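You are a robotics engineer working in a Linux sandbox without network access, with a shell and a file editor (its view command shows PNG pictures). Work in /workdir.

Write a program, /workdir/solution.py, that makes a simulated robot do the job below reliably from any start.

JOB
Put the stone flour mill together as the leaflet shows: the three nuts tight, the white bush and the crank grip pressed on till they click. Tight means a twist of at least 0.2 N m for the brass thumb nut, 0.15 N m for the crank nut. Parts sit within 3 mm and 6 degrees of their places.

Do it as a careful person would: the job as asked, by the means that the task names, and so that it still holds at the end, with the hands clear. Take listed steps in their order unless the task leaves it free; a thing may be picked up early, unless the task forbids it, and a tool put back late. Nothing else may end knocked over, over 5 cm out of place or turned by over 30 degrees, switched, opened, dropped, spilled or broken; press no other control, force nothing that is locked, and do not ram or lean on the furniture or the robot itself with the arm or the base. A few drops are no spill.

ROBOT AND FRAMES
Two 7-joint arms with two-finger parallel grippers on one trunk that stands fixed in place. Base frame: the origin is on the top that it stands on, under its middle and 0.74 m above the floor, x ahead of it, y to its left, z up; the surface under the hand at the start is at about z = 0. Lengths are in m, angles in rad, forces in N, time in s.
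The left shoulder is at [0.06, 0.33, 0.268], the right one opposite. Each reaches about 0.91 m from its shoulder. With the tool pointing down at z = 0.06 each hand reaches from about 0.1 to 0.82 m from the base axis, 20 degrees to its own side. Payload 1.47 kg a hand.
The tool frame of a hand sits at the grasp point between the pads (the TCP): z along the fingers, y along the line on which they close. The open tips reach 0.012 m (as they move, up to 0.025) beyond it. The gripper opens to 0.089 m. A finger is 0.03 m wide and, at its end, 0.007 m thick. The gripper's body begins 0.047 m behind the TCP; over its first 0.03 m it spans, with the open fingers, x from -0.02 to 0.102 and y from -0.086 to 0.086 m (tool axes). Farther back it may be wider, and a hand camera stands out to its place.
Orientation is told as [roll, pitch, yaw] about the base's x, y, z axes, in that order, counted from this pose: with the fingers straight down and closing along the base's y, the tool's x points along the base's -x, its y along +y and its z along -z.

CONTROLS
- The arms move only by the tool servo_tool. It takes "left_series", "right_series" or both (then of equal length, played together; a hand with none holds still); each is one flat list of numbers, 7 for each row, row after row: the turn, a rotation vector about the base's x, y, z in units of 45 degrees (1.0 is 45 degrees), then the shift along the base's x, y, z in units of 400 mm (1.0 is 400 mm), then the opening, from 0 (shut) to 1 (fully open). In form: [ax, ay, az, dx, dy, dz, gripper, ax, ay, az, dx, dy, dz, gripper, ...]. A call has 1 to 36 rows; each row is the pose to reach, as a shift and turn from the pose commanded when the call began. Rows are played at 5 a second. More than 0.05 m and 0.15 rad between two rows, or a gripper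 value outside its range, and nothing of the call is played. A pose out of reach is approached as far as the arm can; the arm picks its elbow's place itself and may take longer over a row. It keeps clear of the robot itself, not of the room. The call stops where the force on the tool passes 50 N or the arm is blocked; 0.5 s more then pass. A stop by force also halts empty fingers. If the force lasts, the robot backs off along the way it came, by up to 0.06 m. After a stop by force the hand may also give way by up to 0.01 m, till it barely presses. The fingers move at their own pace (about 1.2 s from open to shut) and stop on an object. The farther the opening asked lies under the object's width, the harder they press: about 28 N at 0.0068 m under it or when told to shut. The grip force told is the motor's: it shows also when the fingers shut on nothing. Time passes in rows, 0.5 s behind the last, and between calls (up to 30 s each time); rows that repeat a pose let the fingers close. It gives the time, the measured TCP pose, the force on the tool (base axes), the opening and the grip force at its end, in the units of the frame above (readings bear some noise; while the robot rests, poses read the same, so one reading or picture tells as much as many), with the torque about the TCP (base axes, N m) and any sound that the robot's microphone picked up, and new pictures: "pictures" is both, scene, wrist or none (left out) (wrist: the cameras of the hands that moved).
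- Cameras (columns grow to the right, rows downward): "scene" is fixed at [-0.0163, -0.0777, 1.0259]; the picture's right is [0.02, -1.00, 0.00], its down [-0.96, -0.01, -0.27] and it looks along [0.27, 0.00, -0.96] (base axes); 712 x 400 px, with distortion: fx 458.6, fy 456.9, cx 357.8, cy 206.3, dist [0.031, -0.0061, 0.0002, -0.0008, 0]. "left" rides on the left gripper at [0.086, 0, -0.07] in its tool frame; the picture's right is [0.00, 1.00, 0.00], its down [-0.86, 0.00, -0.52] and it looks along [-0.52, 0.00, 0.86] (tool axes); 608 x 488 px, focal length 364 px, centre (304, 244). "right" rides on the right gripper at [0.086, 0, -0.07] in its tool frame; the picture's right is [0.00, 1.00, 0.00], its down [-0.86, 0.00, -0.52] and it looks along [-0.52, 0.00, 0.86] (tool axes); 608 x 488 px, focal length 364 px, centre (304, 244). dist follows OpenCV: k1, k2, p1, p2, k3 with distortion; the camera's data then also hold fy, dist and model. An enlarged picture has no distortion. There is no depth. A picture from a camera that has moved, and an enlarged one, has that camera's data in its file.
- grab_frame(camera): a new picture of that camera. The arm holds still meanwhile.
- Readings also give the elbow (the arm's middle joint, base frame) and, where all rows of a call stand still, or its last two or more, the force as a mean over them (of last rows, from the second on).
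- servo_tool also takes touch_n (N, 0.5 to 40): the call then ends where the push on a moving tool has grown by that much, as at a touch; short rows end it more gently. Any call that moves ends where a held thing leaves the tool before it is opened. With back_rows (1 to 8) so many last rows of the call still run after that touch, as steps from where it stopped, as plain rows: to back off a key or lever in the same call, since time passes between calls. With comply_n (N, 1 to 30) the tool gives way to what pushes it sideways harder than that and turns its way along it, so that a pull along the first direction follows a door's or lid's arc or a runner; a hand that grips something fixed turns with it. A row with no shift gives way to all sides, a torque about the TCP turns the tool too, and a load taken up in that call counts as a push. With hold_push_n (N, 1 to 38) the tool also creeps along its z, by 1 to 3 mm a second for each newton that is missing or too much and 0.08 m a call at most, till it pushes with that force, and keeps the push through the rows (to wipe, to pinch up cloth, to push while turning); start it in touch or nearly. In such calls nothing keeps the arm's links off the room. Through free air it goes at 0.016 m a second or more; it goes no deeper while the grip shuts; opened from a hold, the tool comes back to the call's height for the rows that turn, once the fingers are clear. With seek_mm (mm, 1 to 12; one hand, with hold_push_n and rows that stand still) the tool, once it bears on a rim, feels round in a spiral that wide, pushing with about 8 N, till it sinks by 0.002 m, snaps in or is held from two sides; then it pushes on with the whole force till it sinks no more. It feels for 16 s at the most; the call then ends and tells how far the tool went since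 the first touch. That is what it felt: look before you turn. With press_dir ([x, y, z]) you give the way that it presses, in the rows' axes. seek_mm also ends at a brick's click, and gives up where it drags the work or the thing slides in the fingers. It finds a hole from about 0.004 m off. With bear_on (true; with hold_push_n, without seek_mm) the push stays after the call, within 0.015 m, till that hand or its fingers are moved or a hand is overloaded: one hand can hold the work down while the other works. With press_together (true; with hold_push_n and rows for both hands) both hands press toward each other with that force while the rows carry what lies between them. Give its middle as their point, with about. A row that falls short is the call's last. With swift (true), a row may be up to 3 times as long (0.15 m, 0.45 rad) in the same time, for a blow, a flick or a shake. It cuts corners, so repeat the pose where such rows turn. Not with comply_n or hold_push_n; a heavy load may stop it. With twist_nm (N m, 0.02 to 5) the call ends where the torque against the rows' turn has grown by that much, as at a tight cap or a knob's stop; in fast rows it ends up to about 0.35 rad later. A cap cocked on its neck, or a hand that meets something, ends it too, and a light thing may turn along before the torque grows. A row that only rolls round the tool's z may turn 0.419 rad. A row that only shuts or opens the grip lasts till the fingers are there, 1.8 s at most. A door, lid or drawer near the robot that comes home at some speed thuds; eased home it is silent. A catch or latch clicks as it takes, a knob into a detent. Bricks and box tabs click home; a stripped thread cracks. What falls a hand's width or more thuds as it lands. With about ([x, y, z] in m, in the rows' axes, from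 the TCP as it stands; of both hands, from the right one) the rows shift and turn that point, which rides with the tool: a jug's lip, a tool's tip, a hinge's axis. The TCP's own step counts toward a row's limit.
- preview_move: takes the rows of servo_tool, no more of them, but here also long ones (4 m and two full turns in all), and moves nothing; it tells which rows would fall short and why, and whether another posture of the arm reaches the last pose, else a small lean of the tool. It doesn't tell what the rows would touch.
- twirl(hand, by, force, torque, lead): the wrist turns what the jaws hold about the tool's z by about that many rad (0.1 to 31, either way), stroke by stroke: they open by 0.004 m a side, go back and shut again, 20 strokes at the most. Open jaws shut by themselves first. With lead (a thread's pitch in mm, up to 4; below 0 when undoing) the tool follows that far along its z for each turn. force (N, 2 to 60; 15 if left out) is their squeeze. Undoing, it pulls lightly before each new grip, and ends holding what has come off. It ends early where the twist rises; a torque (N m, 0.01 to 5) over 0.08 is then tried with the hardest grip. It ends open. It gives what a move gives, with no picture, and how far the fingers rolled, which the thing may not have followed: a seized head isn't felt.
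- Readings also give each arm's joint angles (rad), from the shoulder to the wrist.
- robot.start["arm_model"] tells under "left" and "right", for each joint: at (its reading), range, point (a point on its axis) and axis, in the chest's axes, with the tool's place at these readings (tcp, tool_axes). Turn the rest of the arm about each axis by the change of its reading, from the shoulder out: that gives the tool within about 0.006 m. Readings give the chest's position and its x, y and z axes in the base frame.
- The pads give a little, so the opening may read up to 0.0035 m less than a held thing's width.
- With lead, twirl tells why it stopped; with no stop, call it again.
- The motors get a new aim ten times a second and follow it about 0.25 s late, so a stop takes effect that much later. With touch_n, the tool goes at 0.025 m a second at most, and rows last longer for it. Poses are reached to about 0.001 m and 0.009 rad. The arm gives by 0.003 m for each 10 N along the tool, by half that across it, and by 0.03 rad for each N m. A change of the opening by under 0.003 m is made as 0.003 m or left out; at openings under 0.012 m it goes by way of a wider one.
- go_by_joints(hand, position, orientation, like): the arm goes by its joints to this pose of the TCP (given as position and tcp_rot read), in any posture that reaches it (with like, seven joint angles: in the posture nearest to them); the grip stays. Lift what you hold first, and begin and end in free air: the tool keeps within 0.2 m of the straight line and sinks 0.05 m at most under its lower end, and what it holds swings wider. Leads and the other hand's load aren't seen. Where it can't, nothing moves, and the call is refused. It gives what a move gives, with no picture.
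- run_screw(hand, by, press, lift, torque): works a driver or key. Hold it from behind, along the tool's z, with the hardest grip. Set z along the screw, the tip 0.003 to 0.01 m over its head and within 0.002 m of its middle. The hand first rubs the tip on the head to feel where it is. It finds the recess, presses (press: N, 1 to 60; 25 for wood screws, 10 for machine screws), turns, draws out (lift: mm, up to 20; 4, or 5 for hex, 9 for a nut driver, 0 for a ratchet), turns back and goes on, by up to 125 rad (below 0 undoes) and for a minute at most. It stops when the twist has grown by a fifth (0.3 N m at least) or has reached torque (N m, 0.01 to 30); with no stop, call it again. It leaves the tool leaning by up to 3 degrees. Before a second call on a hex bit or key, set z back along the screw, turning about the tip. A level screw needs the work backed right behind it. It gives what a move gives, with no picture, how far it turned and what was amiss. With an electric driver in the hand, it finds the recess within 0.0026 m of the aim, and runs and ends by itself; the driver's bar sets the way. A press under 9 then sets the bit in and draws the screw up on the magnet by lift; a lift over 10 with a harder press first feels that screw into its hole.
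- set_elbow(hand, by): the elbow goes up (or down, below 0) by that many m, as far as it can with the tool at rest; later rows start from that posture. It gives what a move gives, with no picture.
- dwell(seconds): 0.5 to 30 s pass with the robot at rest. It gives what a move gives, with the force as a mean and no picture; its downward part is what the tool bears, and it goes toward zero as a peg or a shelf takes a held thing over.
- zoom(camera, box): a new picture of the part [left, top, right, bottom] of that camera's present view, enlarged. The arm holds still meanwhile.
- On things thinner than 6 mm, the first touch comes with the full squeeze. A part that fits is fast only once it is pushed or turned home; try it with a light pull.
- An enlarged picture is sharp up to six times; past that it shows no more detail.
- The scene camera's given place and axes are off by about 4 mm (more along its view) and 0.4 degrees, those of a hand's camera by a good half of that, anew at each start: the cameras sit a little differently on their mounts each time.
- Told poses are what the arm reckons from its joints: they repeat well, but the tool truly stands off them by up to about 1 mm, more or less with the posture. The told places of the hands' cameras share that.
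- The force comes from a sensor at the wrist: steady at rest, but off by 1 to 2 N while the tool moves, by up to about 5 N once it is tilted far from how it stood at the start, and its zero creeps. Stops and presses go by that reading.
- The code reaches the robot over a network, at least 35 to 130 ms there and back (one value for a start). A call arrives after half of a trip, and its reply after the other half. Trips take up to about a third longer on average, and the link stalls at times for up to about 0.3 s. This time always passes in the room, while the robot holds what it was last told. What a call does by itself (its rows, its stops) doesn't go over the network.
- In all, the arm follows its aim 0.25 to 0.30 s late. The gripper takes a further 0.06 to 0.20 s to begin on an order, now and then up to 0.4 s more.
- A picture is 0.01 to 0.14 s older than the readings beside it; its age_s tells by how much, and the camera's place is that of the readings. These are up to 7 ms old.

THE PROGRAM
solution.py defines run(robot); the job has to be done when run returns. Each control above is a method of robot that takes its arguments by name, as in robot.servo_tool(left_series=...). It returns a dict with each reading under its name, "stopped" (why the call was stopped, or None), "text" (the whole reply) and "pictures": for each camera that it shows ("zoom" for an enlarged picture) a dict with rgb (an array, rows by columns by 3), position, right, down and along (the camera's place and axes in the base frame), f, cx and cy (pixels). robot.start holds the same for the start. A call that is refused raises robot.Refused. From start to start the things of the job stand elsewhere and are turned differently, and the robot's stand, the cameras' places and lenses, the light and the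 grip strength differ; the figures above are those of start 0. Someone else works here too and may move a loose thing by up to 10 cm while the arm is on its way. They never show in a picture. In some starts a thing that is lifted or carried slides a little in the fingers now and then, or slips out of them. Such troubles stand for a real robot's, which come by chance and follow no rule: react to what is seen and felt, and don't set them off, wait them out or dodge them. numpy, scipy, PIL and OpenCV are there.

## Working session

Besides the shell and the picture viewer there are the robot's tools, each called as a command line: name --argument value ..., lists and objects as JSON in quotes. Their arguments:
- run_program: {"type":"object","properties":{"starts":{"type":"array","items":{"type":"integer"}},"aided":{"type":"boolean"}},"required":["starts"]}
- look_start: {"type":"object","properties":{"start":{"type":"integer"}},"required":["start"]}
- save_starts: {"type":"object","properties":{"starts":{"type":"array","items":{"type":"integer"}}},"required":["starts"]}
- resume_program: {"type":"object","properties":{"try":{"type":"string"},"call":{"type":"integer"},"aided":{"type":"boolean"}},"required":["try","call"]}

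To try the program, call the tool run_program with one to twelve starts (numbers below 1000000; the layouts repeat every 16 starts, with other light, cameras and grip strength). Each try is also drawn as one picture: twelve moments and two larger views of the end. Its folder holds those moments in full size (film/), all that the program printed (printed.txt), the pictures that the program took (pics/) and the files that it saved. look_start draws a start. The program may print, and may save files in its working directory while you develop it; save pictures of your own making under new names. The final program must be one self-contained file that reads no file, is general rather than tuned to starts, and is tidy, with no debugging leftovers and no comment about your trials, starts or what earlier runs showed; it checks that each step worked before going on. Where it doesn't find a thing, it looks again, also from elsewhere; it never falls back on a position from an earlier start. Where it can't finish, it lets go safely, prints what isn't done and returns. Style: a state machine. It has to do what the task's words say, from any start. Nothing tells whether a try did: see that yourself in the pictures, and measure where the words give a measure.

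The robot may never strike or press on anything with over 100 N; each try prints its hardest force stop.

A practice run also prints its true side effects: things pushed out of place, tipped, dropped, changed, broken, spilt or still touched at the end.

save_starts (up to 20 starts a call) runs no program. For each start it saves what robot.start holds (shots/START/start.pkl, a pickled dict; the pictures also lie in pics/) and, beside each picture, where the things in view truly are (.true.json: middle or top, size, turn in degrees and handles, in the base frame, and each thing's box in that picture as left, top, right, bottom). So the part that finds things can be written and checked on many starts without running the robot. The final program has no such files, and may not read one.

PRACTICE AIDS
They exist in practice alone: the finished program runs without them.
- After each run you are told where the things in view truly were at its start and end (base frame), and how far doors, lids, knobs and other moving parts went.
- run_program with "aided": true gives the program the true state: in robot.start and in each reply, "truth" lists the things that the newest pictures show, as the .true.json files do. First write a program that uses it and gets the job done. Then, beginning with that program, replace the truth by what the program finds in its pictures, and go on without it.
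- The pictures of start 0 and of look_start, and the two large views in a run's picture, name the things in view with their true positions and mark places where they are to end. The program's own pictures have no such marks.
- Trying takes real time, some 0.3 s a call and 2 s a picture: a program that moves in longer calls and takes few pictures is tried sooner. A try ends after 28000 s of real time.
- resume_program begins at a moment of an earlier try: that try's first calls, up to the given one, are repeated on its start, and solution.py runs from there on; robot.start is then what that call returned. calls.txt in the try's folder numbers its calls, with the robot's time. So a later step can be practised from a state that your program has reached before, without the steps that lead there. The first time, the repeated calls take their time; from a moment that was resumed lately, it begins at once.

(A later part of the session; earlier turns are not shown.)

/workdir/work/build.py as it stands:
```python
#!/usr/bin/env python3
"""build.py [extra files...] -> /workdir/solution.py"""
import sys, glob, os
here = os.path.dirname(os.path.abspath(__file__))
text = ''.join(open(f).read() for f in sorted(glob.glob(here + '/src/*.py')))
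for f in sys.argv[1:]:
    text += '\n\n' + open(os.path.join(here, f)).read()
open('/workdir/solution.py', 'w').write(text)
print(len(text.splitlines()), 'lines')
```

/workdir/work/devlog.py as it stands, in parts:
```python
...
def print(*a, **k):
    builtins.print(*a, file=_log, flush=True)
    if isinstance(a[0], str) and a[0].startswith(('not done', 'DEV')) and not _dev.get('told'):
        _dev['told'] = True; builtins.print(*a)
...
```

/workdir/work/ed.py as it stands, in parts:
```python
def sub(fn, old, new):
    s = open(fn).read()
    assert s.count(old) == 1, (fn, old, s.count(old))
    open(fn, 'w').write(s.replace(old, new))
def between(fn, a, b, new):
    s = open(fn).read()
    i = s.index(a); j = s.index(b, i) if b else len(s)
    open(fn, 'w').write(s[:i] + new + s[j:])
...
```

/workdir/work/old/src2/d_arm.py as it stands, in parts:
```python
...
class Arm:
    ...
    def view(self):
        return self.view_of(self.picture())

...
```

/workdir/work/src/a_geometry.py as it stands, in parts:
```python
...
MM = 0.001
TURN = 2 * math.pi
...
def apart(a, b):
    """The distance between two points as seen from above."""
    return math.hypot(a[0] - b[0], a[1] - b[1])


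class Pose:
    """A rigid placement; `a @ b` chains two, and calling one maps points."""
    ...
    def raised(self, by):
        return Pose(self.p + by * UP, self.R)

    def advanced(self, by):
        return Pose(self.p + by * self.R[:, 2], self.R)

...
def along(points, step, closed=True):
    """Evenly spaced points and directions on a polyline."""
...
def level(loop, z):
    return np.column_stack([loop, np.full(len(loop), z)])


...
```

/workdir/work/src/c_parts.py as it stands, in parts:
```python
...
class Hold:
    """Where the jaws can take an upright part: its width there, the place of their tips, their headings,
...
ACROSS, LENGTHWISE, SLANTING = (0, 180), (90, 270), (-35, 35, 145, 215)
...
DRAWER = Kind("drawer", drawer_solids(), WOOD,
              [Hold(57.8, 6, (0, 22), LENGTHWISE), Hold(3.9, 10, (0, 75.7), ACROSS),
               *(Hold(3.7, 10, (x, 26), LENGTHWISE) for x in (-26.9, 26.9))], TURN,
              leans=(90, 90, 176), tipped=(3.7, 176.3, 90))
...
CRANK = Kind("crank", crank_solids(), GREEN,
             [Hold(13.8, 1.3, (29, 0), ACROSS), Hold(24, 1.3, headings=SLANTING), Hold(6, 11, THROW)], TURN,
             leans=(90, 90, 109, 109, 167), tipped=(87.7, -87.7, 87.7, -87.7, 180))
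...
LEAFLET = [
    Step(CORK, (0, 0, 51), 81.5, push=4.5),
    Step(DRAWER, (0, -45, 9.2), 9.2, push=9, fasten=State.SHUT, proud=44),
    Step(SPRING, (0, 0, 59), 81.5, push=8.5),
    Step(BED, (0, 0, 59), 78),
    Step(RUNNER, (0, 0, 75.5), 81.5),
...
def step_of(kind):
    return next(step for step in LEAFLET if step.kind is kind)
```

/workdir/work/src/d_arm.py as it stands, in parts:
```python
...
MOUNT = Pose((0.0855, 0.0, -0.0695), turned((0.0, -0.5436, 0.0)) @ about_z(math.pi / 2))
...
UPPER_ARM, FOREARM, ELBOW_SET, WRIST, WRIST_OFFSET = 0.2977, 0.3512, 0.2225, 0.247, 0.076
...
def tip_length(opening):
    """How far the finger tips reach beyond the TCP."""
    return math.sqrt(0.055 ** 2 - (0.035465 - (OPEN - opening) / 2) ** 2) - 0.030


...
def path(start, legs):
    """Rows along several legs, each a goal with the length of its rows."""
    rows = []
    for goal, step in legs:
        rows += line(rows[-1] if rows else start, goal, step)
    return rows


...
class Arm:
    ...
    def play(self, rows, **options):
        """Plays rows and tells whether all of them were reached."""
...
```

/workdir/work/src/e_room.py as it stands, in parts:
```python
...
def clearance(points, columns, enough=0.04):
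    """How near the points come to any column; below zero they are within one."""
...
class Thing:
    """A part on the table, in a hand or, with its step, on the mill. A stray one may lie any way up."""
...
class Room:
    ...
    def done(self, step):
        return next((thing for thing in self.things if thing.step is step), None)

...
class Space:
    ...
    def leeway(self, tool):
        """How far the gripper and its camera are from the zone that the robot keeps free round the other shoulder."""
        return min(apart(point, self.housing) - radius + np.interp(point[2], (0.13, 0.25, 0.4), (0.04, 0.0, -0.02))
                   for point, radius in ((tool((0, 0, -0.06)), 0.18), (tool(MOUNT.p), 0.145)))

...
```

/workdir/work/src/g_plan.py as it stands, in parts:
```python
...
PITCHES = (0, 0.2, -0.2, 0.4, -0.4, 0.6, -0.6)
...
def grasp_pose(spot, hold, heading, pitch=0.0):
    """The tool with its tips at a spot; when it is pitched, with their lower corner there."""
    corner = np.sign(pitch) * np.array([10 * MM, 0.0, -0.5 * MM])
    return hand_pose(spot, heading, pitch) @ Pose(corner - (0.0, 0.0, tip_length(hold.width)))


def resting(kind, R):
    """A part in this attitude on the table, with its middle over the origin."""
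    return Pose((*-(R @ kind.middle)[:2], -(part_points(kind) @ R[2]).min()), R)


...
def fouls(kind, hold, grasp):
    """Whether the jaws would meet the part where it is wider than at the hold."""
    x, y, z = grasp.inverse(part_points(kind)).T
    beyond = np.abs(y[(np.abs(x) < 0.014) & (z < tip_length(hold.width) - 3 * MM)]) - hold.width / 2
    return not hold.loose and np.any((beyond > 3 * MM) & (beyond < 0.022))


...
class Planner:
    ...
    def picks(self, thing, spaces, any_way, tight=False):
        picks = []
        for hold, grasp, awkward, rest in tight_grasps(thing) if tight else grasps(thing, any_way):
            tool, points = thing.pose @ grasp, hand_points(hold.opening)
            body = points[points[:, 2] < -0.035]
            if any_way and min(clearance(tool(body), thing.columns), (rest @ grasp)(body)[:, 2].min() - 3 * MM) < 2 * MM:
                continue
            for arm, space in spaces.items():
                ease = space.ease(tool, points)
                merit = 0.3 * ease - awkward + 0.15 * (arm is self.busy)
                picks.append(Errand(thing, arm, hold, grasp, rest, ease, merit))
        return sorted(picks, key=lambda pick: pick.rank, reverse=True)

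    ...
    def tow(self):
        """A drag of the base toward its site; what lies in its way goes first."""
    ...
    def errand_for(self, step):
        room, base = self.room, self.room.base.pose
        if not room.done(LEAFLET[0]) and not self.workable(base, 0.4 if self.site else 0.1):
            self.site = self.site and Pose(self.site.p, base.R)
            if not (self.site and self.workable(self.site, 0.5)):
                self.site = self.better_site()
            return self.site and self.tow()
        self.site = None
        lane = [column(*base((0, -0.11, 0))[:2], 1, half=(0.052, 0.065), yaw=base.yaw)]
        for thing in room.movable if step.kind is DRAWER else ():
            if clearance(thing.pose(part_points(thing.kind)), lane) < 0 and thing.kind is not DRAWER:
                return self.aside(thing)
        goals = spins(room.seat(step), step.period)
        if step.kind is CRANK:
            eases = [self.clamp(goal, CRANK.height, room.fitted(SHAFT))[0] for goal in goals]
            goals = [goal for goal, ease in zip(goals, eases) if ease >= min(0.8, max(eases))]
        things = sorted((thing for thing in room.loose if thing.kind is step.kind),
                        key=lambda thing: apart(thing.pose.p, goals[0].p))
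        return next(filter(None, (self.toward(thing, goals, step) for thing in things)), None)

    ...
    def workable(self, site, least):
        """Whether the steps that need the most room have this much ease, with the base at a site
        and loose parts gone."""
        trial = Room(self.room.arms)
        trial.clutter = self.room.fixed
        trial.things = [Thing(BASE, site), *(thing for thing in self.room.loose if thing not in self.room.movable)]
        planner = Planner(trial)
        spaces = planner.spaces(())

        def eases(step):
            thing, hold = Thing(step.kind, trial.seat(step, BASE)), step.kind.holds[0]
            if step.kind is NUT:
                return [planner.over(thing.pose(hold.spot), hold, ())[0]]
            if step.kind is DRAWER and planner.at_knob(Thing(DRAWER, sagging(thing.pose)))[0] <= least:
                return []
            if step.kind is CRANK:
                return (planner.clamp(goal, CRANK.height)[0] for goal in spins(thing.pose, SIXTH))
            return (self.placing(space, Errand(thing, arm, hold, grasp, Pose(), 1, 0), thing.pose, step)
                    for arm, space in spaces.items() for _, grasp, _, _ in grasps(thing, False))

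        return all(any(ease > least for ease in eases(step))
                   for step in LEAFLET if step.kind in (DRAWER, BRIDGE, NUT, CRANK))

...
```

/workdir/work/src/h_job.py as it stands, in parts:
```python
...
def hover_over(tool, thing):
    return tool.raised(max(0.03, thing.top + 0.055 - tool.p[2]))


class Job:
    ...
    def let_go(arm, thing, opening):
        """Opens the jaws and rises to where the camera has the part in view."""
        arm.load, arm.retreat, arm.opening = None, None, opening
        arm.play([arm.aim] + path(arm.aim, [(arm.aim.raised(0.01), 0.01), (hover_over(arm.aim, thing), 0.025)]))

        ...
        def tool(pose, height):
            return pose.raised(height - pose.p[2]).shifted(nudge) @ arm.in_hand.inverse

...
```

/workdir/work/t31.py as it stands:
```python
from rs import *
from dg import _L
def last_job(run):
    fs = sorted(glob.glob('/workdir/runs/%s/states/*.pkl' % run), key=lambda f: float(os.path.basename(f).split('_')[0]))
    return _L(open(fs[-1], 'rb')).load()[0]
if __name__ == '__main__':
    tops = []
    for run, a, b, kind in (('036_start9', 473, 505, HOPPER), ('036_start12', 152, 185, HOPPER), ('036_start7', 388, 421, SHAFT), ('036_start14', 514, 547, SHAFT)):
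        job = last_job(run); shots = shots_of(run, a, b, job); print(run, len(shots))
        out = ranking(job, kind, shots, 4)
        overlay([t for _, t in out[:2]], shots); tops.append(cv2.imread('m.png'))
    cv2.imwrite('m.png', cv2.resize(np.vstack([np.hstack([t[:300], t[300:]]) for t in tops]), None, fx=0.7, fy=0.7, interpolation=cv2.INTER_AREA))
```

```bash
cd /workdir/work; cat src/e_room.py
```

```text
# ---------------------------------------------------------------- the room

def skin(box, gap):
    """Points on the faces of a box."""
    axes = [np.linspace(a, b, math.ceil((b - a) / gap) + 1) for a, b in zip(box.low, box.high)]
    points = np.array(np.meshgrid(*axes)).reshape(3, -1).T
    return points[(np.isclose(points, box.low) | np.isclose(points, box.high)).any(axis=1)]


@functools.lru_cache(maxsize=None)
def hand_skin(millimetres):
    opening = millimetres * MM
    return np.vstack([skin(box, 8 * MM) for box in fingers(opening)]
                     + [skin(box, max(12 * MM, -0.2 * box.high[2])) for box in hand_body(opening)])


def hand_points(opening):
    """Points all over the fingers, the gripper, its camera and the wrist."""
    return hand_skin(round(min(max(opening, 0.0), OPEN) / MM))


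def swept_points(opening):
    """The same for a hand that turns all the way round."""
    points = hand_points(opening)
    return np.vstack([points[i % 7::7] @ about_z(i * TURN / 16) for i in range(16)])


@functools.lru_cache(maxsize=None)
def solid_points(solid):
    if isinstance(solid, Lathe):
        return np.vstack([solid.at + level(arc(r, count=17), z) for r, z in solid.profile])
    return np.vstack([along(level(solid.loops[0], z), 6 * MM)[0] for z in (solid.low[2], solid.high[2])])


@functools.lru_cache(maxsize=None)
def part_points(kind):
    return np.vstack([solid_points(solid) for solid in kind.solids if not isinstance(solid, Wire)])


def column(x, y, top, radius=0.0, half=None, yaw=0.0):
    """An upright obstacle: a round one, or an oblong one of these half sizes."""
    return (x, y, math.cos(yaw), math.sin(yaw), *(half or (0.0, 0.0)), radius, top)


def columns_of(solids, pose):
    for solid in solids:
        middle, half = pose((solid.low + solid.high) / 2), (solid.high - solid.low) / 2
        top = middle[2] + np.abs(pose.R[2]) @ half
        if isinstance(solid, Lathe) and abs(pose.R[2, 2]) > 0.95:
            yield column(*middle[:2], top, half[0])
        elif not isinstance(solid, Wire):
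            level_axis = np.abs(pose.R[2]).argmin()
            yaw = math.atan2(pose.R[1, level_axis], pose.R[0, level_axis])
            yield column(*middle[:2], top, half=tuple((np.abs(about_z(-yaw) @ pose.R) @ half)[:2]), yaw=yaw)


def gaps(points, columns):
    """For each point and column, how far the point is beside it and how far above it."""
    x, y, c, s, a, b, radius, top = np.asarray(columns, np.float32).T
    points = np.asarray(points, np.float32)
    dx, dy = points[:, :1] - x, points[:, 1:2] - y
    u, v = np.abs(c * dx + s * dy) - a, np.abs(c * dy - s * dx) - b
    beside = np.hypot(np.maximum(u, 0), np.maximum(v, 0)) + np.minimum(np.maximum(u, v), 0) - radius
    return beside, points[:, 2:] - top


def clearance(points, columns, enough=0.04):
    """How near the points come to any column; below zero they are within one."""
    low, high = points.min(axis=0), points.max(axis=0)
    beside, above = gaps([(*(low + high)[:2] / 2, low[2])], columns)
    near = (beside[0] < apart(low, high) / 2 + enough) & (above[0] < enough)
    if not near.any():
        return enough
    columns = np.asarray(columns)[near]
    beside, above = gaps(points[points[:, 2] < columns[:, 7].max() + enough], columns)
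    gap = np.hypot(np.maximum(beside, 0), np.maximum(above, 0)) + np.minimum(np.maximum(beside, above), 0)
    return min(float(gap.min()), enough)


TRUNK = [column(0, 0, 0.05, 0.058), column(-0.022, 0, 0.118, half=(0.1, 0.03)), column(-0.03, 0, 1.0, 0.045)]


def foot_of(arm):
    return column(*arm.shoulder[:2], 0.34, 0.066)


@dataclass(eq=False)
class Thing:
    """A part on the table, in a hand or, with its step, on the mill. A stray one may lie any way up."""
    kind: Kind
    pose: Pose
    step: Step = None
    fast: bool = False
    stray: bool = False

    @property
    def middle(self):
        return self.pose(self.kind.middle)

    @property
    def corners(self):
        return self.pose(self.kind.corners)

    @property
    def top(self):
        return self.corners[:, 2].max()

    @property
    def period(self):
        """The turn about the vertical after which it looks the same; none if it always does."""
        return self.kind.period if abs(self.pose.R[2, 2]) > 0.9 else TURN

    @property
    def outline(self):
        """Points round the ground that it covers."""
        hull = cv2.convexHull(np.float32(self.pose(part_points(self.kind))[:, :2]))
        return along(level(hull[:, 0].astype(float), 0), 4 * MM)[0]

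    @property
    def columns(self):
        return list(columns_of(self.kind.solids, self.pose))


class Room:
    """What is known to stand within the arms' reach, the clutter that was there from the start, the spots seen to be
    table, the poses that an arm failed to get to, and the parts that were not where they were thought to be."""

    def __init__(self, arms):
        self.arms = arms
        self.things, self.clutter, self.foreign, self.holders, self.denied, self.doubts = [], [], [], [], [], []
        self.floor = np.zeros((0, 3))

    def other(self, arm):
        return self.arms[1 - self.arms.index(arm)]

    @property
    def mill(self):
        return [thing for thing in self.things if thing.step or thing.kind is BASE]

    @property
    def loose(self):
        return [thing for thing in self.things if not thing.step and thing.kind is not BASE]

    @property
    def movable(self):
        """The loose parts that can be put aside; the shaft only stands in its holder."""
        return [thing for thing in self.loose if thing.kind is not SHAFT or thing.pose.lean > 0.5]

    @property
    def base(self):
        return self.fitted(BASE)

    def fitted(self, kind):
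        return next(thing for thing in self.mill if thing.kind is kind)

    @property
    def fixed(self):
        """What is not to be moved, as columns."""
        return [*TRUNK, *self.clutter, *(holder.columns[0] for holder in self.holders)]

    def around(self, things):
        """Everything else that stands on the table, as columns."""
        return [*self.fixed, *map(foot_of, self.arms),
                *(piece for other in self.things if other not in things for piece in other.columns)]

    @property
    def missing(self):
        kit = collections.Counter([BASE] + [step.kind for step in LEAFLET])
        return list((kit - collections.Counter(thing.kind for thing in self.things)).elements())

    def add(self, things, shots):
        for thing in things:
            if thing.kind is BASE:
                thing.pose = lettered_way(thing, shots)
            elif thing.kind is HOLDER:
                self.holders, thing = [thing], Thing(SHAFT, thing.pose.raised(5 * MM))
            self.things.append(thing)

    def done(self, step):
        return next((thing for thing in self.things if thing.step is step), None)

    def seat(self, step, mate=None):
        """Where a step's part comes to rest, going by the part it ends on or by another mate."""
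        frame = self.fitted(mate or step.onto).pose
        home = flat(*frame(step.at * (1, 1, 0))[:2], step.at[2], frame.yaw)
        return drawn_out(home, step.proud) if step.kind is DRAWER else home.raised(step.proud)

    def move_mill(self, pose):
        before, after = (flat(*each.p[:2], yaw=each.yaw) for each in (self.base.pose, pose))
        for thing in self.mill:
            thing.pose = after @ before.inverse @ thing.pose

    def bodies(self, around):
        """The parts that may hide some of this one."""
        return [(thing.kind.solids, thing.pose) for thing in self.things
                if around.kind.solids[0] not in thing.kind.solids and apart(thing.middle, around.middle) < 0.2]


class Space:
    """What one arm has to keep clear of, with the other arm parked or at a given pose."""

    def __init__(self, room, arm, without=(), other_tool=None):
        self.room, self.arm, other = room, arm, room.other(arm)
        tool, links = other.frames(other.posture(other_tool or other.parking)[0])
        columns = [*room.fixed, foot_of(other), *columns_of(fingers(0.05) + hand_body(0.05), tool),
                   *(column(x, y, z + LINK_RADIUS, LINK_RADIUS) for x, y, z in links),
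                   *(piece for thing in room.things if thing not in without for piece in thing.columns)]
        self.for_links, self.for_hand = np.array(columns), np.array(columns + [foot_of(arm)])
        self.housing = other.shoulder + (0.025, 0, 0)

    def leeway(self, tool):
        """How far the gripper and its camera are from the zone that the robot keeps free round the other shoulder."""
        return min(apart(point, self.housing) - radius + np.interp(point[2], (0.13, 0.25, 0.4), (0.04, 0.0, -0.02))
                   for point, radius in ((tool((0, 0, -0.06)), 0.18), (tool(MOUNT.p), 0.145)))

    def lifted(self, pose, height):
        """A pose raised to a height, and moved over as far as it takes for the arm to get there."""
        pose = pose.raised(max(0.0, height - pose.p[2]))
        for _ in range(3):
            away = unit((pose.p - self.housing) * (1, 1, 0))
            pose = self.arm.within_reach(pose.shifted(away * 1.2 * max(0.012 - self.leeway(pose), 0.0)))
        return pose

    def gap(self, tool, links, points):
        return min(clearance(tool(points), self.for_hand), clearance(links, self.for_links, 0.1) - LINK_RADIUS,
                   self.leeway(tool) + 0.012)

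    def comfort(self, tool):
        """How far the arm is from its limits at a pose: above zero it gets there, from one on with room to spare."""
        joints, reach = self.arm.posture(tool)
        wrist = tool((0.0, 0.0, -WRIST))
        if any(arm is self.arm and apart(pose.p, tool.p) < 0.02 and pose.angle_to(tool) < 0.3
               for arm, pose in self.room.denied):
            return -1.0
        return min((2.75 - max(abs(joints[4]), abs(joints[6]))) / 0.6, (3.15 - joints[3]) / 0.1, (reach - 0.008) / 0.04,
                   (joints[5] - 0.05 - 0.3 * min(abs(joints[4]), 1)) / 0.15, self.leeway(tool) / 0.03,
                   *((apart(wrist, arm.shoulder) - 0.185) / 0.04 for arm in self.room.arms))

    def ease(self, tool, points, rise=0.06):
        """Like comfort, for a hand that comes down to a pose and has to pass what stands there."""
        comfort = min(self.comfort(tool), self.comfort(tool.raised(rise)))
        if comfort < 0:
            return comfort
        links = self.arm.frames(self.arm.posture(tool)[0])[1]
        over_table = tool(points[points[:, 2] < -0.03])[:, 2].min()
        room = (min(self.gap(tool, links, points), over_table) - 3 * MM) / 0.012
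        return min(comfort, room, 1.0) + 0.04 * (min(comfort, 3) + min(room, 3)) * (room > 0)

    def passage(self, start, goal, points, margin):
        """The stops (pose and joints) within a clear swing between two postures, close enough to follow it;
        None if it isn't clear. The margin is a function of the tool's place."""
        frames = self.arm.swing(start, goal)
        if any(self.gap(tool, links, points) < margin(tool.p) or tool(points)[:, 2].min() < 0.02 for tool, links in frames):
            return None
        places = np.array([tool.p for tool, _ in frames])
        bulge = np.linalg.norm(places - np.linspace(places[0], places[-1], len(places)), axis=1).max()
        sag = min(places[0, 2], places[-1, 2]) - places[:, 2].min()
        legs = math.ceil(math.sqrt(max(bulge / 0.16, sag / 0.035, 1.0)))
        return [(self.arm.frames(joints)[0], joints) for joints in np.linspace(start, goal, legs + 1)[1:-1]]

    def ways(self, goal):
        """The stops of ways to above a goal: straight across and ever higher, and then with a detour."""
        arm = self.arm

        def ends(height):
            return [self.lifted(pose, height) for pose in (arm.aim, goal)]

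        yield from map(ends, np.arange(0.06, 0.42, 0.02))
        for height in (0.3, 0.38, 0.2):
            (first, last), detours = ends(height), []
            for out, bearing, end in itertools.product((0.33, 0.45), np.arange(-1.6, 1.7, 0.4), (first, last)):
                stop = hand_pose(arm.shoulder * (1, 1, 0) + about_z(bearing) @ (out, 0, height), 0.0)
                detours.append(arm.wound(stop, arm.posture(end)[0][6]))
            detours.sort(key=lambda stop: apart(stop.p, first.p) + apart(stop.p, last.p))
            yield from ([first, stop, last] for stop in detours if self.comfort(stop) > 0)

    def route(self, goal, points):
        """The pose to rise to and the stops to swing through, on a way with room to spare or else a narrow one."""
        arm = self.arm
        here, plain = min(self.gap(*arm.frames(arm.joints), points), 0.005), arm.posture(arm.tool)[0]
        for margin in (lambda place: 0.018, lambda place: min(0.005, here - 2 * MM + 0.1 * apart(place, arm.tool.p)),
                       lambda place: min(here, 0.0) - 3 * MM):
            for stops in self.ways(goal):
                postures, swings = [arm.posture(stop)[0] for stop in stops], []
                postures[0] = arm.joints + wrap(postures[0] - plain)
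                for start, end, stop in zip(postures, postures[1:], stops[1:]):
                    between = self.passage(start, end, points, margin)
                    if between is None:
                        break
                    swings += [*between, (stop, end)]
                else:
                    return stops[0], swings
        return None
```

```bash
cd /workdir/work; cat ed.py; cat t85.py; cat t80.py; cat > e52.py <<'EOF'
from ed import *
sub(E, '''    return np.vstack([along(level(solid.loops[0], z), 6 * MM)[0] for z in (solid.low[2], solid.high[2])])''',
 '''    heights = np.linspace(solid.low[2], solid.high[2], 2 + int((solid.high[2] - solid.low[2]) / 0.015))
    return np.vstack([along(level(solid.loops[0], z), 6 * MM)[0] for z in heights])''')
sub(G, '''(np.abs(x) < 0.014) & (z < tip_length(hold.width) - 3 * MM)''', '''(np.abs(x) < 0.017) & (z < tip_length(hold.width) - 1.5 * MM)''')
sub(G, '''            if any_way and min(clearance(tool(body), thing.columns), (rest @ grasp)(body)[:, 2].min() - 3 * MM) < 2 * MM:
                continue
''', '''            spare = min(clearance(tool(body), thing.columns), (rest @ grasp)(body)[:, 2].min() - 3 * MM)
            if any_way and (spare < 2 * MM or fouls(thing.kind, hold, grasp)):
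                continue
''')
sub(C, '''              [Hold(57.8, 6, (0, 22), LENGTHWISE), Hold(3.9, 10, (0, 75.7), ACROSS),
               *(Hold(3.7, 10, (x, 26), LENGTHWISE) for x in (-26.9, 26.9))], TURN,''',
'''              [*(Hold(57.8, 6, (0, y), LENGTHWISE) for y in (22, 45)), Hold(3.9, 10, (0, 75.7), ACROSS),
               *(Hold(3.7, 10, (x, 36), LENGTHWISE) for x in (-26.9, 26.9))], TURN,''')
sub(H, '''        """Opens the jaws and rises to where the camera has the part in view."""
        arm.load, arm.retreat, arm.opening = None, None, opening
        arm.play([arm.aim] + path(arm.aim, [(arm.aim.raised(0.01), 0.01), (hover_over(arm.aim, thing), 0.025)]))''',
'''        """Opens the jaws, draws out a finger that lies under the part, and rises to where the camera has it in view."""
        arm.load, arm.retreat, arm.opening = None, None, opening
        clear = arm.aim.advanced(-0.022) if abs(arm.aim.R[2, 1]) > 0.3 else arm.aim.raised(0.01)
        arm.play([arm.aim] + path(arm.aim, [(clear, 0.01), (hover_over(Pose((*clear.p[:2], arm.aim.p[2]), clear.R), thing), 0.025)]))''')
sub(G, '''        if not room.done(LEAFLET[0]) and not self.workable(base, 0.4 if self.site else 0.1):
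''', '''        if not room.done(step_of(DRAWER)) and not self.workable(base, 0.4 if self.site else 0.25):
''')
sub(G, '''            return self.site and self.tow()
''', '''            errand = self.site and self.tow()
            if errand or not self.workable(base, 0.0):
                return errand
''')
sub(G, '''        trial.clutter = self.room.fixed
''', '''        trial.clutter, trial.denied = self.room.fixed, self.room.denied
''')
sub(E, '''        """How far the gripper and its camera are from the zone that the robot keeps free round the other shoulder."""
        return min(apart(point, self.housing) - radius + np.interp(point[2], (0.13, 0.25, 0.4), (0.04, 0.0, -0.02))
                   for point, radius in ((tool((0, 0, -0.06)), 0.18), (tool(MOUNT.p), 0.145)))
''', '''        """How far the hand is from the zone that the robot keeps free round the other shoulder."""
        return min(apart(point, self.housing) - radius + np.interp(point[2], (0.13, 0.25, 0.4), (0.04, 0.0, -0.02))
                   for point, radius in zip(tool([(0, 0, 0), (0, 0, -0.06), (0, 0, -WRIST), MOUNT.p]), (0.17, 0.18, 0.16, 0.145)))
''')
sub(E, '''        """A pose raised to a height, and moved over as far as it takes for the arm to get there."""
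        pose = pose.raised(max(0.0, height - pose.p[2]))
''', '''        """A pose raised to a height and moved over till the arm gets there; the more so once moves have failed."""
        pose, margin = pose.raised(max(0.0, height - pose.p[2])), 0.012 * min(1 + len(self.room.denied), 4)
''')
sub(E, '''max(0.012 - self.leeway(pose), 0.0)''', '''max(margin - self.leeway(pose), 0.0)''')
EOF
cp -r src old/src15 2>/dev/null || cp -r src ../old/src15; python3 e52.py; ls old ../old 2>/dev/null
```

```text
def sub(fn, old, new):
    s = open(fn).read()
    assert s.count(old) == 1, (fn, old, s.count(old))
    open(fn, 'w').write(s.replace(old, new))
def between(fn, a, b, new):
    s = open(fn).read()
    i = s.index(a); j = s.index(b, i) if b else len(s)
    open(fn, 'w').write(s[:i] + new + s[j:])
A, B, C, D, E, F, G, H = ('/workdir/work/src/%s.py' % n for n in 'a_geometry b_vision c_parts d_arm e_room f_find g_plan h_job'.split())
from dg import *
for kind in dict.fromkeys([BASE] + [s.kind for s in LEAFLET]):
    out = []
    for R in kind.attitudes:
        t = Thing(kind, resting(kind, R)); gs = list(grasps(t, True)); c = collections.Counter()
        for h, g, a, r in gs: c[(round(h.width / MM), fouls(kind, h, g))] += 1
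        bad = {w: '%d/%d' % (n, n + c[(w, False)]) for (w, f), n in list(c.items()) if f}
        out.append('%.0f:%s' % (math.degrees(t.pose.lean), bad or 'ok'))
    print(kind.name, out)
from dg import *
from t31 import last_job
for run, kind in (('041_start134', NUT), ('041_start137', CRANK)):
    job = last_job(run)
    for thing in job.room.loose:
        if thing.kind is kind and (kind is not NUT or thing.middle[0] > 0.7):
            sp = job.planner.spaces((thing,))
            picks = job.planner.picks(thing, sp, True, True)
            picks.sort(key=lambda p: -p.ease)
            print(len(picks))
            for p in picks[:10]:
                t = thing.pose @ p.grasp
                print('  ', p.arm.side, 'lean %.2f ease %.2f' % (math.pi - t.lean, p.ease), 'w %.1f rest %.2f' % (p.hold.width / MM, p.rest.lean), why(sp[p.arm], t, hand_points(p.hold.opening)))
    print([np.round(c, 3) for c in job.room.clutter if 0.71 < c[0] < 0.75 and abs(c[1]) < 0.25][:6])
old:
c1.png
c2.png
c3.png
c4.png
c5.png
c6.png
dims.py
dims1.py
exp1.py
exp2.py
exp3.py
exp4.py
exp5.py
exp7.py
exp8.py
fing.py
s1.png
scenes0.png
scenes1.png
scenes2.png
scenes3.png
src1
src10
src11
src12
src13
src14
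src15
src2
src3
src4
src5
src6
src7
src8
src9
t1.py
t10.py
t2.py
t3.py
t4.py
t5.py
t6.py
t7.py
t8.py
t9.py
```

```bash
cd /workdir/work; cat > e53.py <<'EOF'
from ed import *
between(H, "        clear = arm.aim.advanced(-0.022) if", "    # -- looking", '''        clear = arm.aim.advanced(-0.022 * (abs(arm.aim.R[2, 1]) > 0.3))
        legs = [(clear, 0.01), (clear.raised(0.01), 0.01), (hover_over(clear, thing), 0.025)]
        arm.play([arm.aim] + path(arm.aim, legs))

''')
EOF
python3 e53.py; cat dg.py | head -40; python3 build.py devlog.py; python3 t85.py; time python3 t80.py
```

```text
from why import *
import sys, pickle
class _L(pickle.Unpickler):
    def persistent_load(self, key):
        if key == 'robot': return None
        return LEAFLET[int(key[5:])] if key.startswith('step:') else globals().get(key[7:], Job)
def state_at(run, call):
    fs = sorted(glob.glob('/workdir/runs/%s*/states/*.pkl' % run), key=lambda f: float(os.path.basename(f).split('_')[0]))
    for f in fs:
        job, calls, n = _L(open(f, 'rb')).load()
        if calls >= call: return job
def show(job, thing, n=8):
    sp = job.planner.spaces((thing,)); print('thing', thing.kind.name, thing.middle, 'axis', thing.pose.R[:, 2], 'base', job.room.base.pose.p)
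    picks = job.planner.picks(thing, sp, True)
    print(len(picks), 'picks', sum(p.ease > 0 for p in picks), 'feasible')
    for p in picks[:n]:
        t = thing.pose @ p.grasp
        print('  ', p.arm.side, 'lean %.2f ease %.2f' % (math.pi - t.lean, p.ease), 'rest %.2f' % p.rest.lean, 'leeway %.3f' % sp[p.arm].leeway(t), why(sp[p.arm], t, hand_points(p.hold.opening)))
if __name__ == '__main__':
    for run, call, kind in (('035_start76', 439, LID), ('035_start77', 362, NUT), ('035_start78', 455, CRANK)):
        job = state_at(run, call)
        for thing in job.room.loose:
            if thing.kind is kind: show(job, thing)
2884 lines
base ["0:{8: '8/168'}"]
cork pad ['0:ok', '90:ok']
drawer ["0:{58: '2/28'}", '90:ok', '90:ok', "176:{58: '7/20'}"]
spring ['0:ok', '90:ok']
bed stone ['0:ok', '90:ok']
runner stone ['0:ok', '90:ok', '180:ok']
pillar ['0:ok', '90:ok']
casing ['0:ok', '90:ok']
bridge ['0:ok']
brass nut ['0:ok', "43:{17: '14/14'}", '90:ok', '180:ok']
hopper ['0:ok', '69:ok', '180:ok']
shaft ['0:ok', '90:ok']
lid ['0:ok', '180:ok']
bush ['0:ok', "60:{16: '14/14'}", '90:ok', '180:ok']
crank ["0:{24: '14/28'}", '90:ok', '90:ok', '109:ok', '109:ok', '167:ok']
washer ['0:ok', '90:ok']
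crank nut ['0:ok', "39:{17: '14/14'}", '90:ok', '180:ok']
crank grip ['0:ok', '87:ok', '152:ok', '180:ok']
1266
   right lean 0.60 ease 0.43 w 26.3 rest 0.75 hand(pt [-15. -31.  13.] col [ 0.74 -0.24] top 0.28)=0.37 q6^=1.03
   right lean 0.40 ease -0.00 w 25.6 rest 0.75 q7^=-0.00 q7=0.13
   right lean 0.60 ease -0.01 w 25.9 rest 0.75 hand(pt [ -19.   66. -100.] col [0.84 0.  ] top 1.00)=-3.46 reach^=-0.01
   right lean 0.60 ease -0.01 w 25.9 rest 0.75 hand(pt [ -19.  -66. -100.] col [0.84 0.  ] top 1.00)=-3.46 reach^=-0.01
   right lean 0.60 ease -0.01 w 26.3 rest 0.75 hand(pt [103.  17. -62.] col [0.84 0.  ] top 1.00)=-2.46 q7=-0.01
   right lean 0.40 ease -0.02 w 25.6 rest 0.75 q7^=-0.02 hand(pt [-15. -30.  13.] col [ 0.74 -0.24] top 0.28)=-0.00
   right lean 0.20 ease -0.03 w 26.5 rest 0.75 hand(pt [  46.   46. -300.] col [0.84 0.  ] top 1.00)=-7.03 reach^=-0.03
   left lean 0.80 ease -0.04 w 25.3 rest 0.75 hand(pt [ -56.  -25. -118.] col [ 0.57 -0.11] top 0.11)=-1.91 q6^=-0.04
   right lean 0.40 ease -0.04 w 25.6 rest 0.75 hand(pt [-15. -24.  24.] col [ 0.74 -0.  ] top 0.28)=-0.58 q7^=-0.04
   left lean 0.80 ease -0.04 w 25.2 rest 0.75 hand(pt [ -38.  -50. -140.] col [ 0.57 -0.11] top 0.11)=-1.20 reach=-0.04
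[array([ 0.736, -0.244,  1.   ,  0.   ,  0.004,  0.008,  0.   ,  0.284]), array([0.736, 0.136, 1.   , 0.   , 0.004, 0.004, 0.   , 0.284]), array([ 0.744, -0.004,  1.   ,  0.   ,  0.004,  0.84 ,  0.   ,  0.284])]
1704
   left lean 0.60 ease 1.15 w 36.4 rest 1.90 table=1.35 hand(pt [  46.   46. -160.] col [0.28 0.18] top 0.12)=1.36
   left lean 0.40 ease 1.15 w 36.4 rest 1.90 q4=1.07 wristl=1.34
   left lean 0.60 ease 1.15 w 36.4 rest 1.90 hand(pt [  38.   50. -140.] col [0.28 0.18] top 0.12)=1.14 table=1.35
   left lean 0.40 ease 1.14 w 36.4 rest 1.90 q4=1.33 wristl=1.54
   left lean 0.60 ease 1.10 w 33.6 rest 1.90 q4=1.12 wristl=1.15
   left lean 0.60 ease 1.05 w 36.4 rest 1.90 hand(pt [  38.   50. -140.] col [0.28 0.18] top 0.12)=0.90 table=1.35
   left lean 0.60 ease 1.01 w 33.6 rest 1.90 q4=0.92 wristl=1.00
   left lean 0.40 ease 0.96 w 36.4 rest 1.90 q4=0.81 wristl=1.15
   left lean 0.60 ease 0.93 w 41.1 rest 1.90 q4^=0.85 q4=0.85
   left lean 0.40 ease 0.89 w 26.2 rest 1.90 q4=0.82 hand(pt [ 103.   17. -100.] col [0.28 0.12] top 0.11)=0.91
[array([ 0.712, -0.08 ,  1.   ,  0.   ,  0.004,  0.22 ,  0.   ,  0.284]), array([ 0.72 , -0.08 ,  1.   ,  0.   ,  0.004,  0.22 ,  0.   ,  0.284]), array([ 0.728, -0.08 ,  1.   ,  0.   ,  0.004,  0.22 ,  0.   ,  0.284]), array([ 0.736, -0.076,  1.   ,  0.   ,  0.004,  0.224,  0.   ,  0.284]), array([ 0.744, -0.004,  1.   ,  0.   ,  0.004,  0.84 ,  0.   ,  0.284])]
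real	0m3.930s
user	0m3.717s
sys	0m0.384s
```

```bash
cd /workdir/work; cat t76.py; cat reg.py; cat dry.py; cat devlog.py
```

```text
from fake import *
import sys, time
rng = np.random.default_rng(1)
for kind in (CRANK, DRAWER):
  for gi, guise in enumerate(guises(kind, True)[1:]):
    out = []
    for s in (0, 1, 2, 4, 9, 14):
        rb = Kin(s); arms = [Arm(rb, side) for side in SIDES]; room = saved_room(s, arms); planner = Planner(room); step = step_of(kind)
        thing = next(t for t in room.things if t.kind is kind)
        low = np.sort(np.unique((guise.pose(part_points(kind))[:, 2] / MM).round(1)))[:3]
        thing.pose = flat(*thing.middle[:2], 0, rng.uniform(0, TURN)) @ guise.pose; seq = []
        for _ in range(7):
            e = planner.toward(thing, spins(room.seat(step, BASE), step.period), step)
            if not e: seq.append('NO'); break
            if e.step: seq.append('ok'); break
            e.thing.pose = settled(e.thing.kind, e.goal); seq.append('%.0f' % math.degrees(e.goal.lean) if e.thing is thing else 'x')
        out.append('>'.join(seq))
    print(kind.name, '%.0f' % math.degrees(guise.pose.lean), low, out, flush=True)
from sv import *
import sys
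for s in map(int, sys.argv[1].split(',')):
    t0 = time.process_time(); shots = survey_shots(s); rb = FakeRobot(s); room = Room([Arm(rb, side) for side in SIDES])
    room.add(find_parts(room.missing, room.things, room, shots, 1.0), shots); n = len(room.missing)
    room.add(find_parts(room.missing, room.things, room, shots, 0.7), shots)
    ref = saved_room(s, room.arms).things
    bad = [(t.kind.name, round(d * 1000, 1)) for t in room.things for d in [min(apart(t.middle, r.middle) for r in ref if r.kind is t.kind)] if d > 0.004]
    print(s, 'second pass', n, 'missing', [k.name for k in room.missing], 'bad', bad, 'cpu %.0f' % (time.process_time() - t0), flush=True)
from drylib import *
for s in map(int, sys.argv[1].split(',')):
    rb = Kin(s); job = Dry(rb); job.trips = 0; job.room = saved_room(s, job.arms); job.planner = Planner(job.room); t0 = time.time()
    print('layout', s)
    try: job.run()
    except Exception: traceback.print_exc(file=sys.stdout)
    print('   => finished', job.step is None and not job.worn_out, 'trips', job.trips, 'sim %.0f calls %d cpu %.0f' % (rb.t, rb.calls, time.time() - t0), flush=True)
# ---- development harness: overlays, call counting, checkpoints
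import os, glob, pickle, time, sys
np.set_printoptions(precision=2, suppress=True, linewidth=200)
os.makedirs('fits', exist_ok=True); os.makedirs('states', exist_ok=True)
_T0, _LIMIT, _SURVEYS = time.time(), 5400, 10
import builtins
_log = open('log.txt', 'a')
def print(*a, **k):
    builtins.print(*a, file=_log, flush=True)
    if isinstance(a[0], str) and a[0].startswith(('not done', 'DEV')) and not _dev.get('told'):
        _dev['told'] = True; builtins.print(*a)
_dev = dict(n=0, calls=0, t=0.0, key=None)
def snap(view, tag, solids=None, pose=None, bodies=(), guess=None):
    im = view.rgb[:, :, ::-1].copy()
    if solids is not None:
        step = max(0.7e-3, 4 * view.grain(pose.p))
        for u, v in contour(solids, pose, view, step, bodies)[1]:
            im[int(round(v)), int(round(u))] = im[int(round(v)), int(round(u)) - 1] = (0, 0, 255)
    _dev['n'] += 1
    name = '%03d_%s' % (_dev['n'], tag.replace(' ', '_'))
    cv2.putText(im, name, (4, 18), 0, 0.6, (0, 255, 255), 2)
    cv2.imwrite('fits/%s.jpg' % name, im, [cv2.IMWRITE_JPEG_QUALITY, 93])
_fit_model = fit_model
def fit_model(solids, pose, views, freedom, bodies=()):
    fit = _fit_model(solids, pose, views, freedom, bodies)
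    kinds = [k for k in globals().values() if isinstance(k, Kind) and any(s in k.solids for s in solids)]
    if kinds and _dev.get('snaps', True):
        snap(views[0], kinds[0].name, solids, fit.pose, bodies)
        m = kinds[0].middle
        print('    fit %03d %-12s d %s turn %s share %.2f n %d' % (_dev['n'], kinds[0].name, (fit.pose(m) - pose(m)) @ freedom.axes / MM, np.degrees(turn_of(fit.pose.R @ pose.R.T) @ freedom.axes).round(1), fit.share, fit.count))
    return fit
class Counted:
    def __init__(self, robot):
        self._robot, self.start, self.Refused = robot, robot.start, robot.Refused
    def __getattr__(self, name):
        def call(**kw):
            _dev['calls'] += 1
            try:
                reply = getattr(self._robot, name)(**kw)
            except self.Refused as e:
                _dev['calls'] -= 1
                print('REFUSED', name, {k: np.array(v) for k, v in kw.items() if 'series' not in k}, _dev.get(kw.get('hand')), str(e)[:300]); raise
            odd = {k: v for k, v in reply.items() if k not in ('truth', 'text', 'pictures', 'stopped', 't', 'head pan, tilt', 'chest position', 'chest axes') and 'joints allow' not in k and 'times; it has' not in k and 'mean force' not in k and 'touch' not in k and 'as much as was asked' not in str(v)
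                   and k.split('_', 1)[-1] not in ('position', 'tcp_rot', 'wrist_force', 'moment', 'gripper_width', 'gripper_force', 'joint angles', 'elbow')}
            if odd and name not in ('zoom', 'preview_move', 'grab_frame'): print('    !! call', _dev['calls'], name, str(odd)[:330])
            if 't' in reply and 'left_position' in reply:
                _dev['t'], _dev['key'] = reply['t'], _key(reply)
                for s in SIDES: _dev[s] = np.array(reply[s + '_joint angles'])
            return reply
        return call
def _key(reply):
    return '%.2f_%.3f' % (reply['t'], sum(reply['left_joint angles']) + 2 * sum(reply['right_joint angles']))
class _Saver(pickle.Pickler):
    def persistent_id(self, obj):
        if isinstance(obj, Counted): return 'robot'
        if isinstance(obj, Step) and obj in LEAFLET: return 'step:%d' % LEAFLET.index(obj)
        if isinstance(obj, Kind) or (isinstance(obj, type) and obj.__module__ == Pose.__module__):
            for name, value in globals().items():
                if value is obj: return 'global:' + name
class _Loader(pickle.Unpickler):
    def persistent_load(self, key):
        if key == 'robot': return self.robot
        return LEAFLET[int(key[5:])] if key.startswith('step:') else globals()[key[7:]]
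def checkpoint(job, tag=''):
    if _dev['key']:
        with open('states/%s.pkl' % _dev['key'], 'wb') as f: _Saver(f).dump((job, _dev['calls'], _dev['n']))
        print('[call %d t %.0f] %s' % (_dev['calls'], _dev['t'], tag))
def restored(robot):
    if robot.start.get('t', 0) > 0:
        paths = sorted(glob.glob('/workdir/runs/*_%s/states/*.pkl' % os.getcwd().split('_')[-1]), reverse=True)
        here = np.array(_key(robot.start).split('_'), float)
        path = min(paths, key=lambda p: round(np.abs(np.array(os.path.basename(p)[:-4].split('_'), float) - here) @ (1, 20), 1))
        print('here', here)
        with open(path, 'rb') as f:
            loader = _Loader(f); loader.robot = robot
            job, _dev['calls'], _dev['n'] = loader.load()
        print('restored', path)
        return job

def _trace(name):
    method = getattr(Job, name)
    def traced(self):
        if name in ('choose',): checkpoint(self)
        t0 = time.process_time(); _dev['snaps'] = name != 'survey'
        print('%s  [call %d t %.0f real %.0f]' % (name.upper(), _dev['calls'], _dev['t'], time.time() - _T0), flush=True)
        if time.time() - _T0 > _LIMIT or (name == 'survey' and self.surveys >= _SURVEYS): print('DEV STOP'); return None
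        try:
            nxt = method(self)
        finally:
            dt = time.process_time() - t0
            if dt > 1.5: print('    cpu %.1f' % dt)
        e = self.errand
        if name == 'survey':
            for t in self.room.loose + [t for t in self.room.things if t.kind is BASE]: print('    thing %-12s' % t.kind.name, t.middle / MM, 'yaw %.0f lean %.2f' % (math.degrees(t.pose.yaw), t.pose.lean))
        if name == 'choose' and nxt is State.LOCATE:
            tool = e.thing.pose @ e.grasp
            print('  errand', e.thing.kind.name, e.arm.side, 'from', e.thing.middle / MM, 'to', 'SEAT' if e.step else e.goal.p / MM, 'ease %.2f' % e.ease, 'w %.1f' % (e.hold.width / MM),
                  'lean %.2f' % (math.pi - tool.lean), 'q7 %.1f %.1f' % (e.arm.posture(tool)[0][6], e.arm.posture(e.goal @ e.grasp)[0][6]))
        if name == 'grasp' and e.arm.load: print('    width %.1f' % (e.arm.width / MM), 'F', e.arm.force, 'grip', e.arm.reply[e.arm.side + '_gripper_force'], 'off', (e.arm.in_hand.p - e.grasp.inverse.p) / MM)
        if name == 'shut': print('    at', (self.room.base.pose.inverse @ self.room.fitted(DRAWER).pose).p / MM)
        if name in ('drag', 'shove'): print('    base', self.room.base.pose.p / MM, '%.1f' % math.degrees(self.room.base.pose.yaw))
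        if name in ('insert', 'slide') and e.arm.load: print('    at', (self.room.base.pose.inverse @ e.arm.load.pose).p / MM, 'seat', self.step.at / MM, 'F', e.arm.force)
        return nxt
    setattr(Job, name, traced)
for _s in State:
    if hasattr(Job, _s.name.lower()): _trace(_s.name.lower())
_twirl, _servo, _clamp = Arm.twirl, Arm.servo, Job.clamp_crank
def _traced_twirl(self, *a):
    r = _twirl(self, *a); print('    twirl z %.1f q7 %.2f' % (self.tool.p[2] / MM, self.joints[6]), 'F', self.force, self.reply['stopped']); return r
def _traced_servo(self, rows, **o):
    _servo(self, rows, **o)
    if o.get('touch_n') and sys._getframe(2).f_code.co_name in ('slide', 'shut', 'insert', 'go_on') or o.get('seek_mm') or sys._getframe(1).f_code.co_name == 'haul': print('    --', (self.tool.p - rows[-1].p) / MM, 'F', self.force, str(self.reply['stopped'])[:18], 'SEEK' if o.get('seek_mm') else '')
    if sys._getframe(1).f_code.co_name == 'lean': print('    lean', self.tool.p / MM, 'F', self.force)
    elif self.reply['stopped'] is None and (np.linalg.norm(self.tool.p - rows[-1].p) > 6 * MM or self.tool.angle_to(rows[-1]) > 0.04): print('    !! short', self.side, (self.tool.p - rows[-1].p) / MM, rows[-1].p, 'angle %.2f' % self.tool.angle_to(rows[-1]), self.joints)
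def _traced_clamp(self, *a):
    r = _clamp(self, *a); arm = r[0]
    print('    clamp', arm.side, 'w %.1f' % (arm.width / MM), 'F', arm.force, 'grip', arm.reply[arm.side + '_gripper_force'], 'joints', arm.joints)
    snap(arm.view_of(arm.picture()), 'clamp'); return r
Arm.twirl, Arm.servo, Job.clamp_crank = _traced_twirl, _traced_servo, _traced_clamp
_roll, _twice = Arm.roll, Job.sight_twice
def _traced_roll(self, angle, *a, **o):
    t0 = time.time(); r = _roll(self, angle, *a, **o)
    if o: print('    roll %.1f' % angle, r, 'z %.1f w %.1f q7 %.2f' % (self.tool.p[2] / MM, self.width / MM, self.joints[6]), 'F', self.force, 'M', np.array(self.reply[self.side + '_moment']), 't %.0f real %.0f' % (_dev['t'], time.time() - t0), self.reply['stopped'], flush=True)
    return r
def _traced_twice(self, arm, thing):
    p = thing.pose.p; _twice(self, arm, thing); print('    twice', (thing.pose.p - p) / MM, 'z %.1f' % (thing.pose.p[2] / MM))
Arm.roll, Job.sight_twice = _traced_roll, _traced_twice
def run(robot):
    robot = Counted(robot)
    job = restored(robot)
    job.run(State.CHOOSE) if job else Job(robot).run()
```

```bash
cd /workdir/work; cat > e54.py <<'EOF'
from ed import *
sub(E, '''    return np.vstack([along(level(solid.loops[0], z), 6 * MM)[0] for z in heights])''',
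'''    return np.vstack([level(loop, z) for loop in (solid.loops[0], along(solid.loops[0], 6 * MM)[0]) for z in heights])''')
EOF
python3 e54.py; python3 build.py devlog.py; python3 t85.py | egrep "drawer|crank |bridge|base"; cat > t86.py <<'EOF'
from dg import *
for kind in (DRAWER, CRANK):
    t = Thing(kind, resting(kind, np.eye(3)))
    for hold in kind.holds:
        print(kind.name, hold.spot / MM, [[p for p in PITCHES if fouls(kind, hold, grasp_pose(hold.spot, hold, h, p))] for h in hold.headings[:4]])
EOF
python3 t86.py; (time python3 t76.py) 2>&1 | tail -12
```

```text
2884 lines
base ["0:{8: '8/168'}"]
drawer ["0:{58: '6/28'}", '90:ok', '90:ok', "176:{58: '9/20'}"]
bridge ['0:ok']
crank ["0:{14: '1/14', 24: '14/28'}", '90:ok', '90:ok', '109:ok', '109:ok', '167:ok']
crank nut ['0:ok', "39:{17: '14/14'}", '90:ok', '180:ok']
crank grip ['0:ok', '87:ok', '152:ok', '180:ok']
drawer [ 0. 22.  6.] [[0.2, 0.4, -0.6], [-0.2, -0.4, 0.6]]
drawer [ 0. 45.  6.] [[], []]
drawer [ 0.  75.7 10. ] [[], []]
drawer [-26.9  36.   10. ] [[], []]
drawer [26.9 36.  10. ] [[], []]
crank [29.   0.   1.3] [[], [-0.2]]
crank [0.  0.  1.3] [[0, -0.2, -0.4, 0.6], [0, -0.2, -0.4, 0.6], [0, 0.2, -0.6], [0, 0.2, -0.6]]
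crank [72.  0. 11.] [[], [], [], []]
crank 90 [0.  0.1 0.2] ['50>ok', '50>ok', '50>ok', '50>ok', '50>ok', '50>ok']
crank 90 [0.  0.1 0.2] ['50>ok', '50>ok', '50>ok', '50>ok', '50>ok', '50>ok']
crank 109 [0.  0.1 0.2] ['50>ok', '50>ok', '50>ok', '50>ok', '50>ok', '50>ok']
crank 109 [0.  0.1 0.2] ['50>ok', '50>ok', '50>ok', '50>ok', '50>ok', '50>ok']
crank 167 [0.  0.1 0.3] ['135>53>ok', '135>53>ok', '135>53>ok', '135>53>ok', '135>53>ok', '135>53>ok']
drawer 90 [0.  0.2 0.4] ['50>x>x>ok', '50>x>ok', '50>ok', '50>ok', '50>x>ok', '50>x>ok']
drawer 90 [0.  0.2 0.3] ['50>x>x>ok', '50>x>ok', '50>ok', '50>ok', '50>x>ok', '50>x>ok']
drawer 176 [0.  0.1 0.2] ['176>NO', '78>x>ok', '78>ok', '78>ok', '176>78>x>ok', '78>x>ok']

real	0m32.234s
user	0m31.388s
sys	0m0.863s
```

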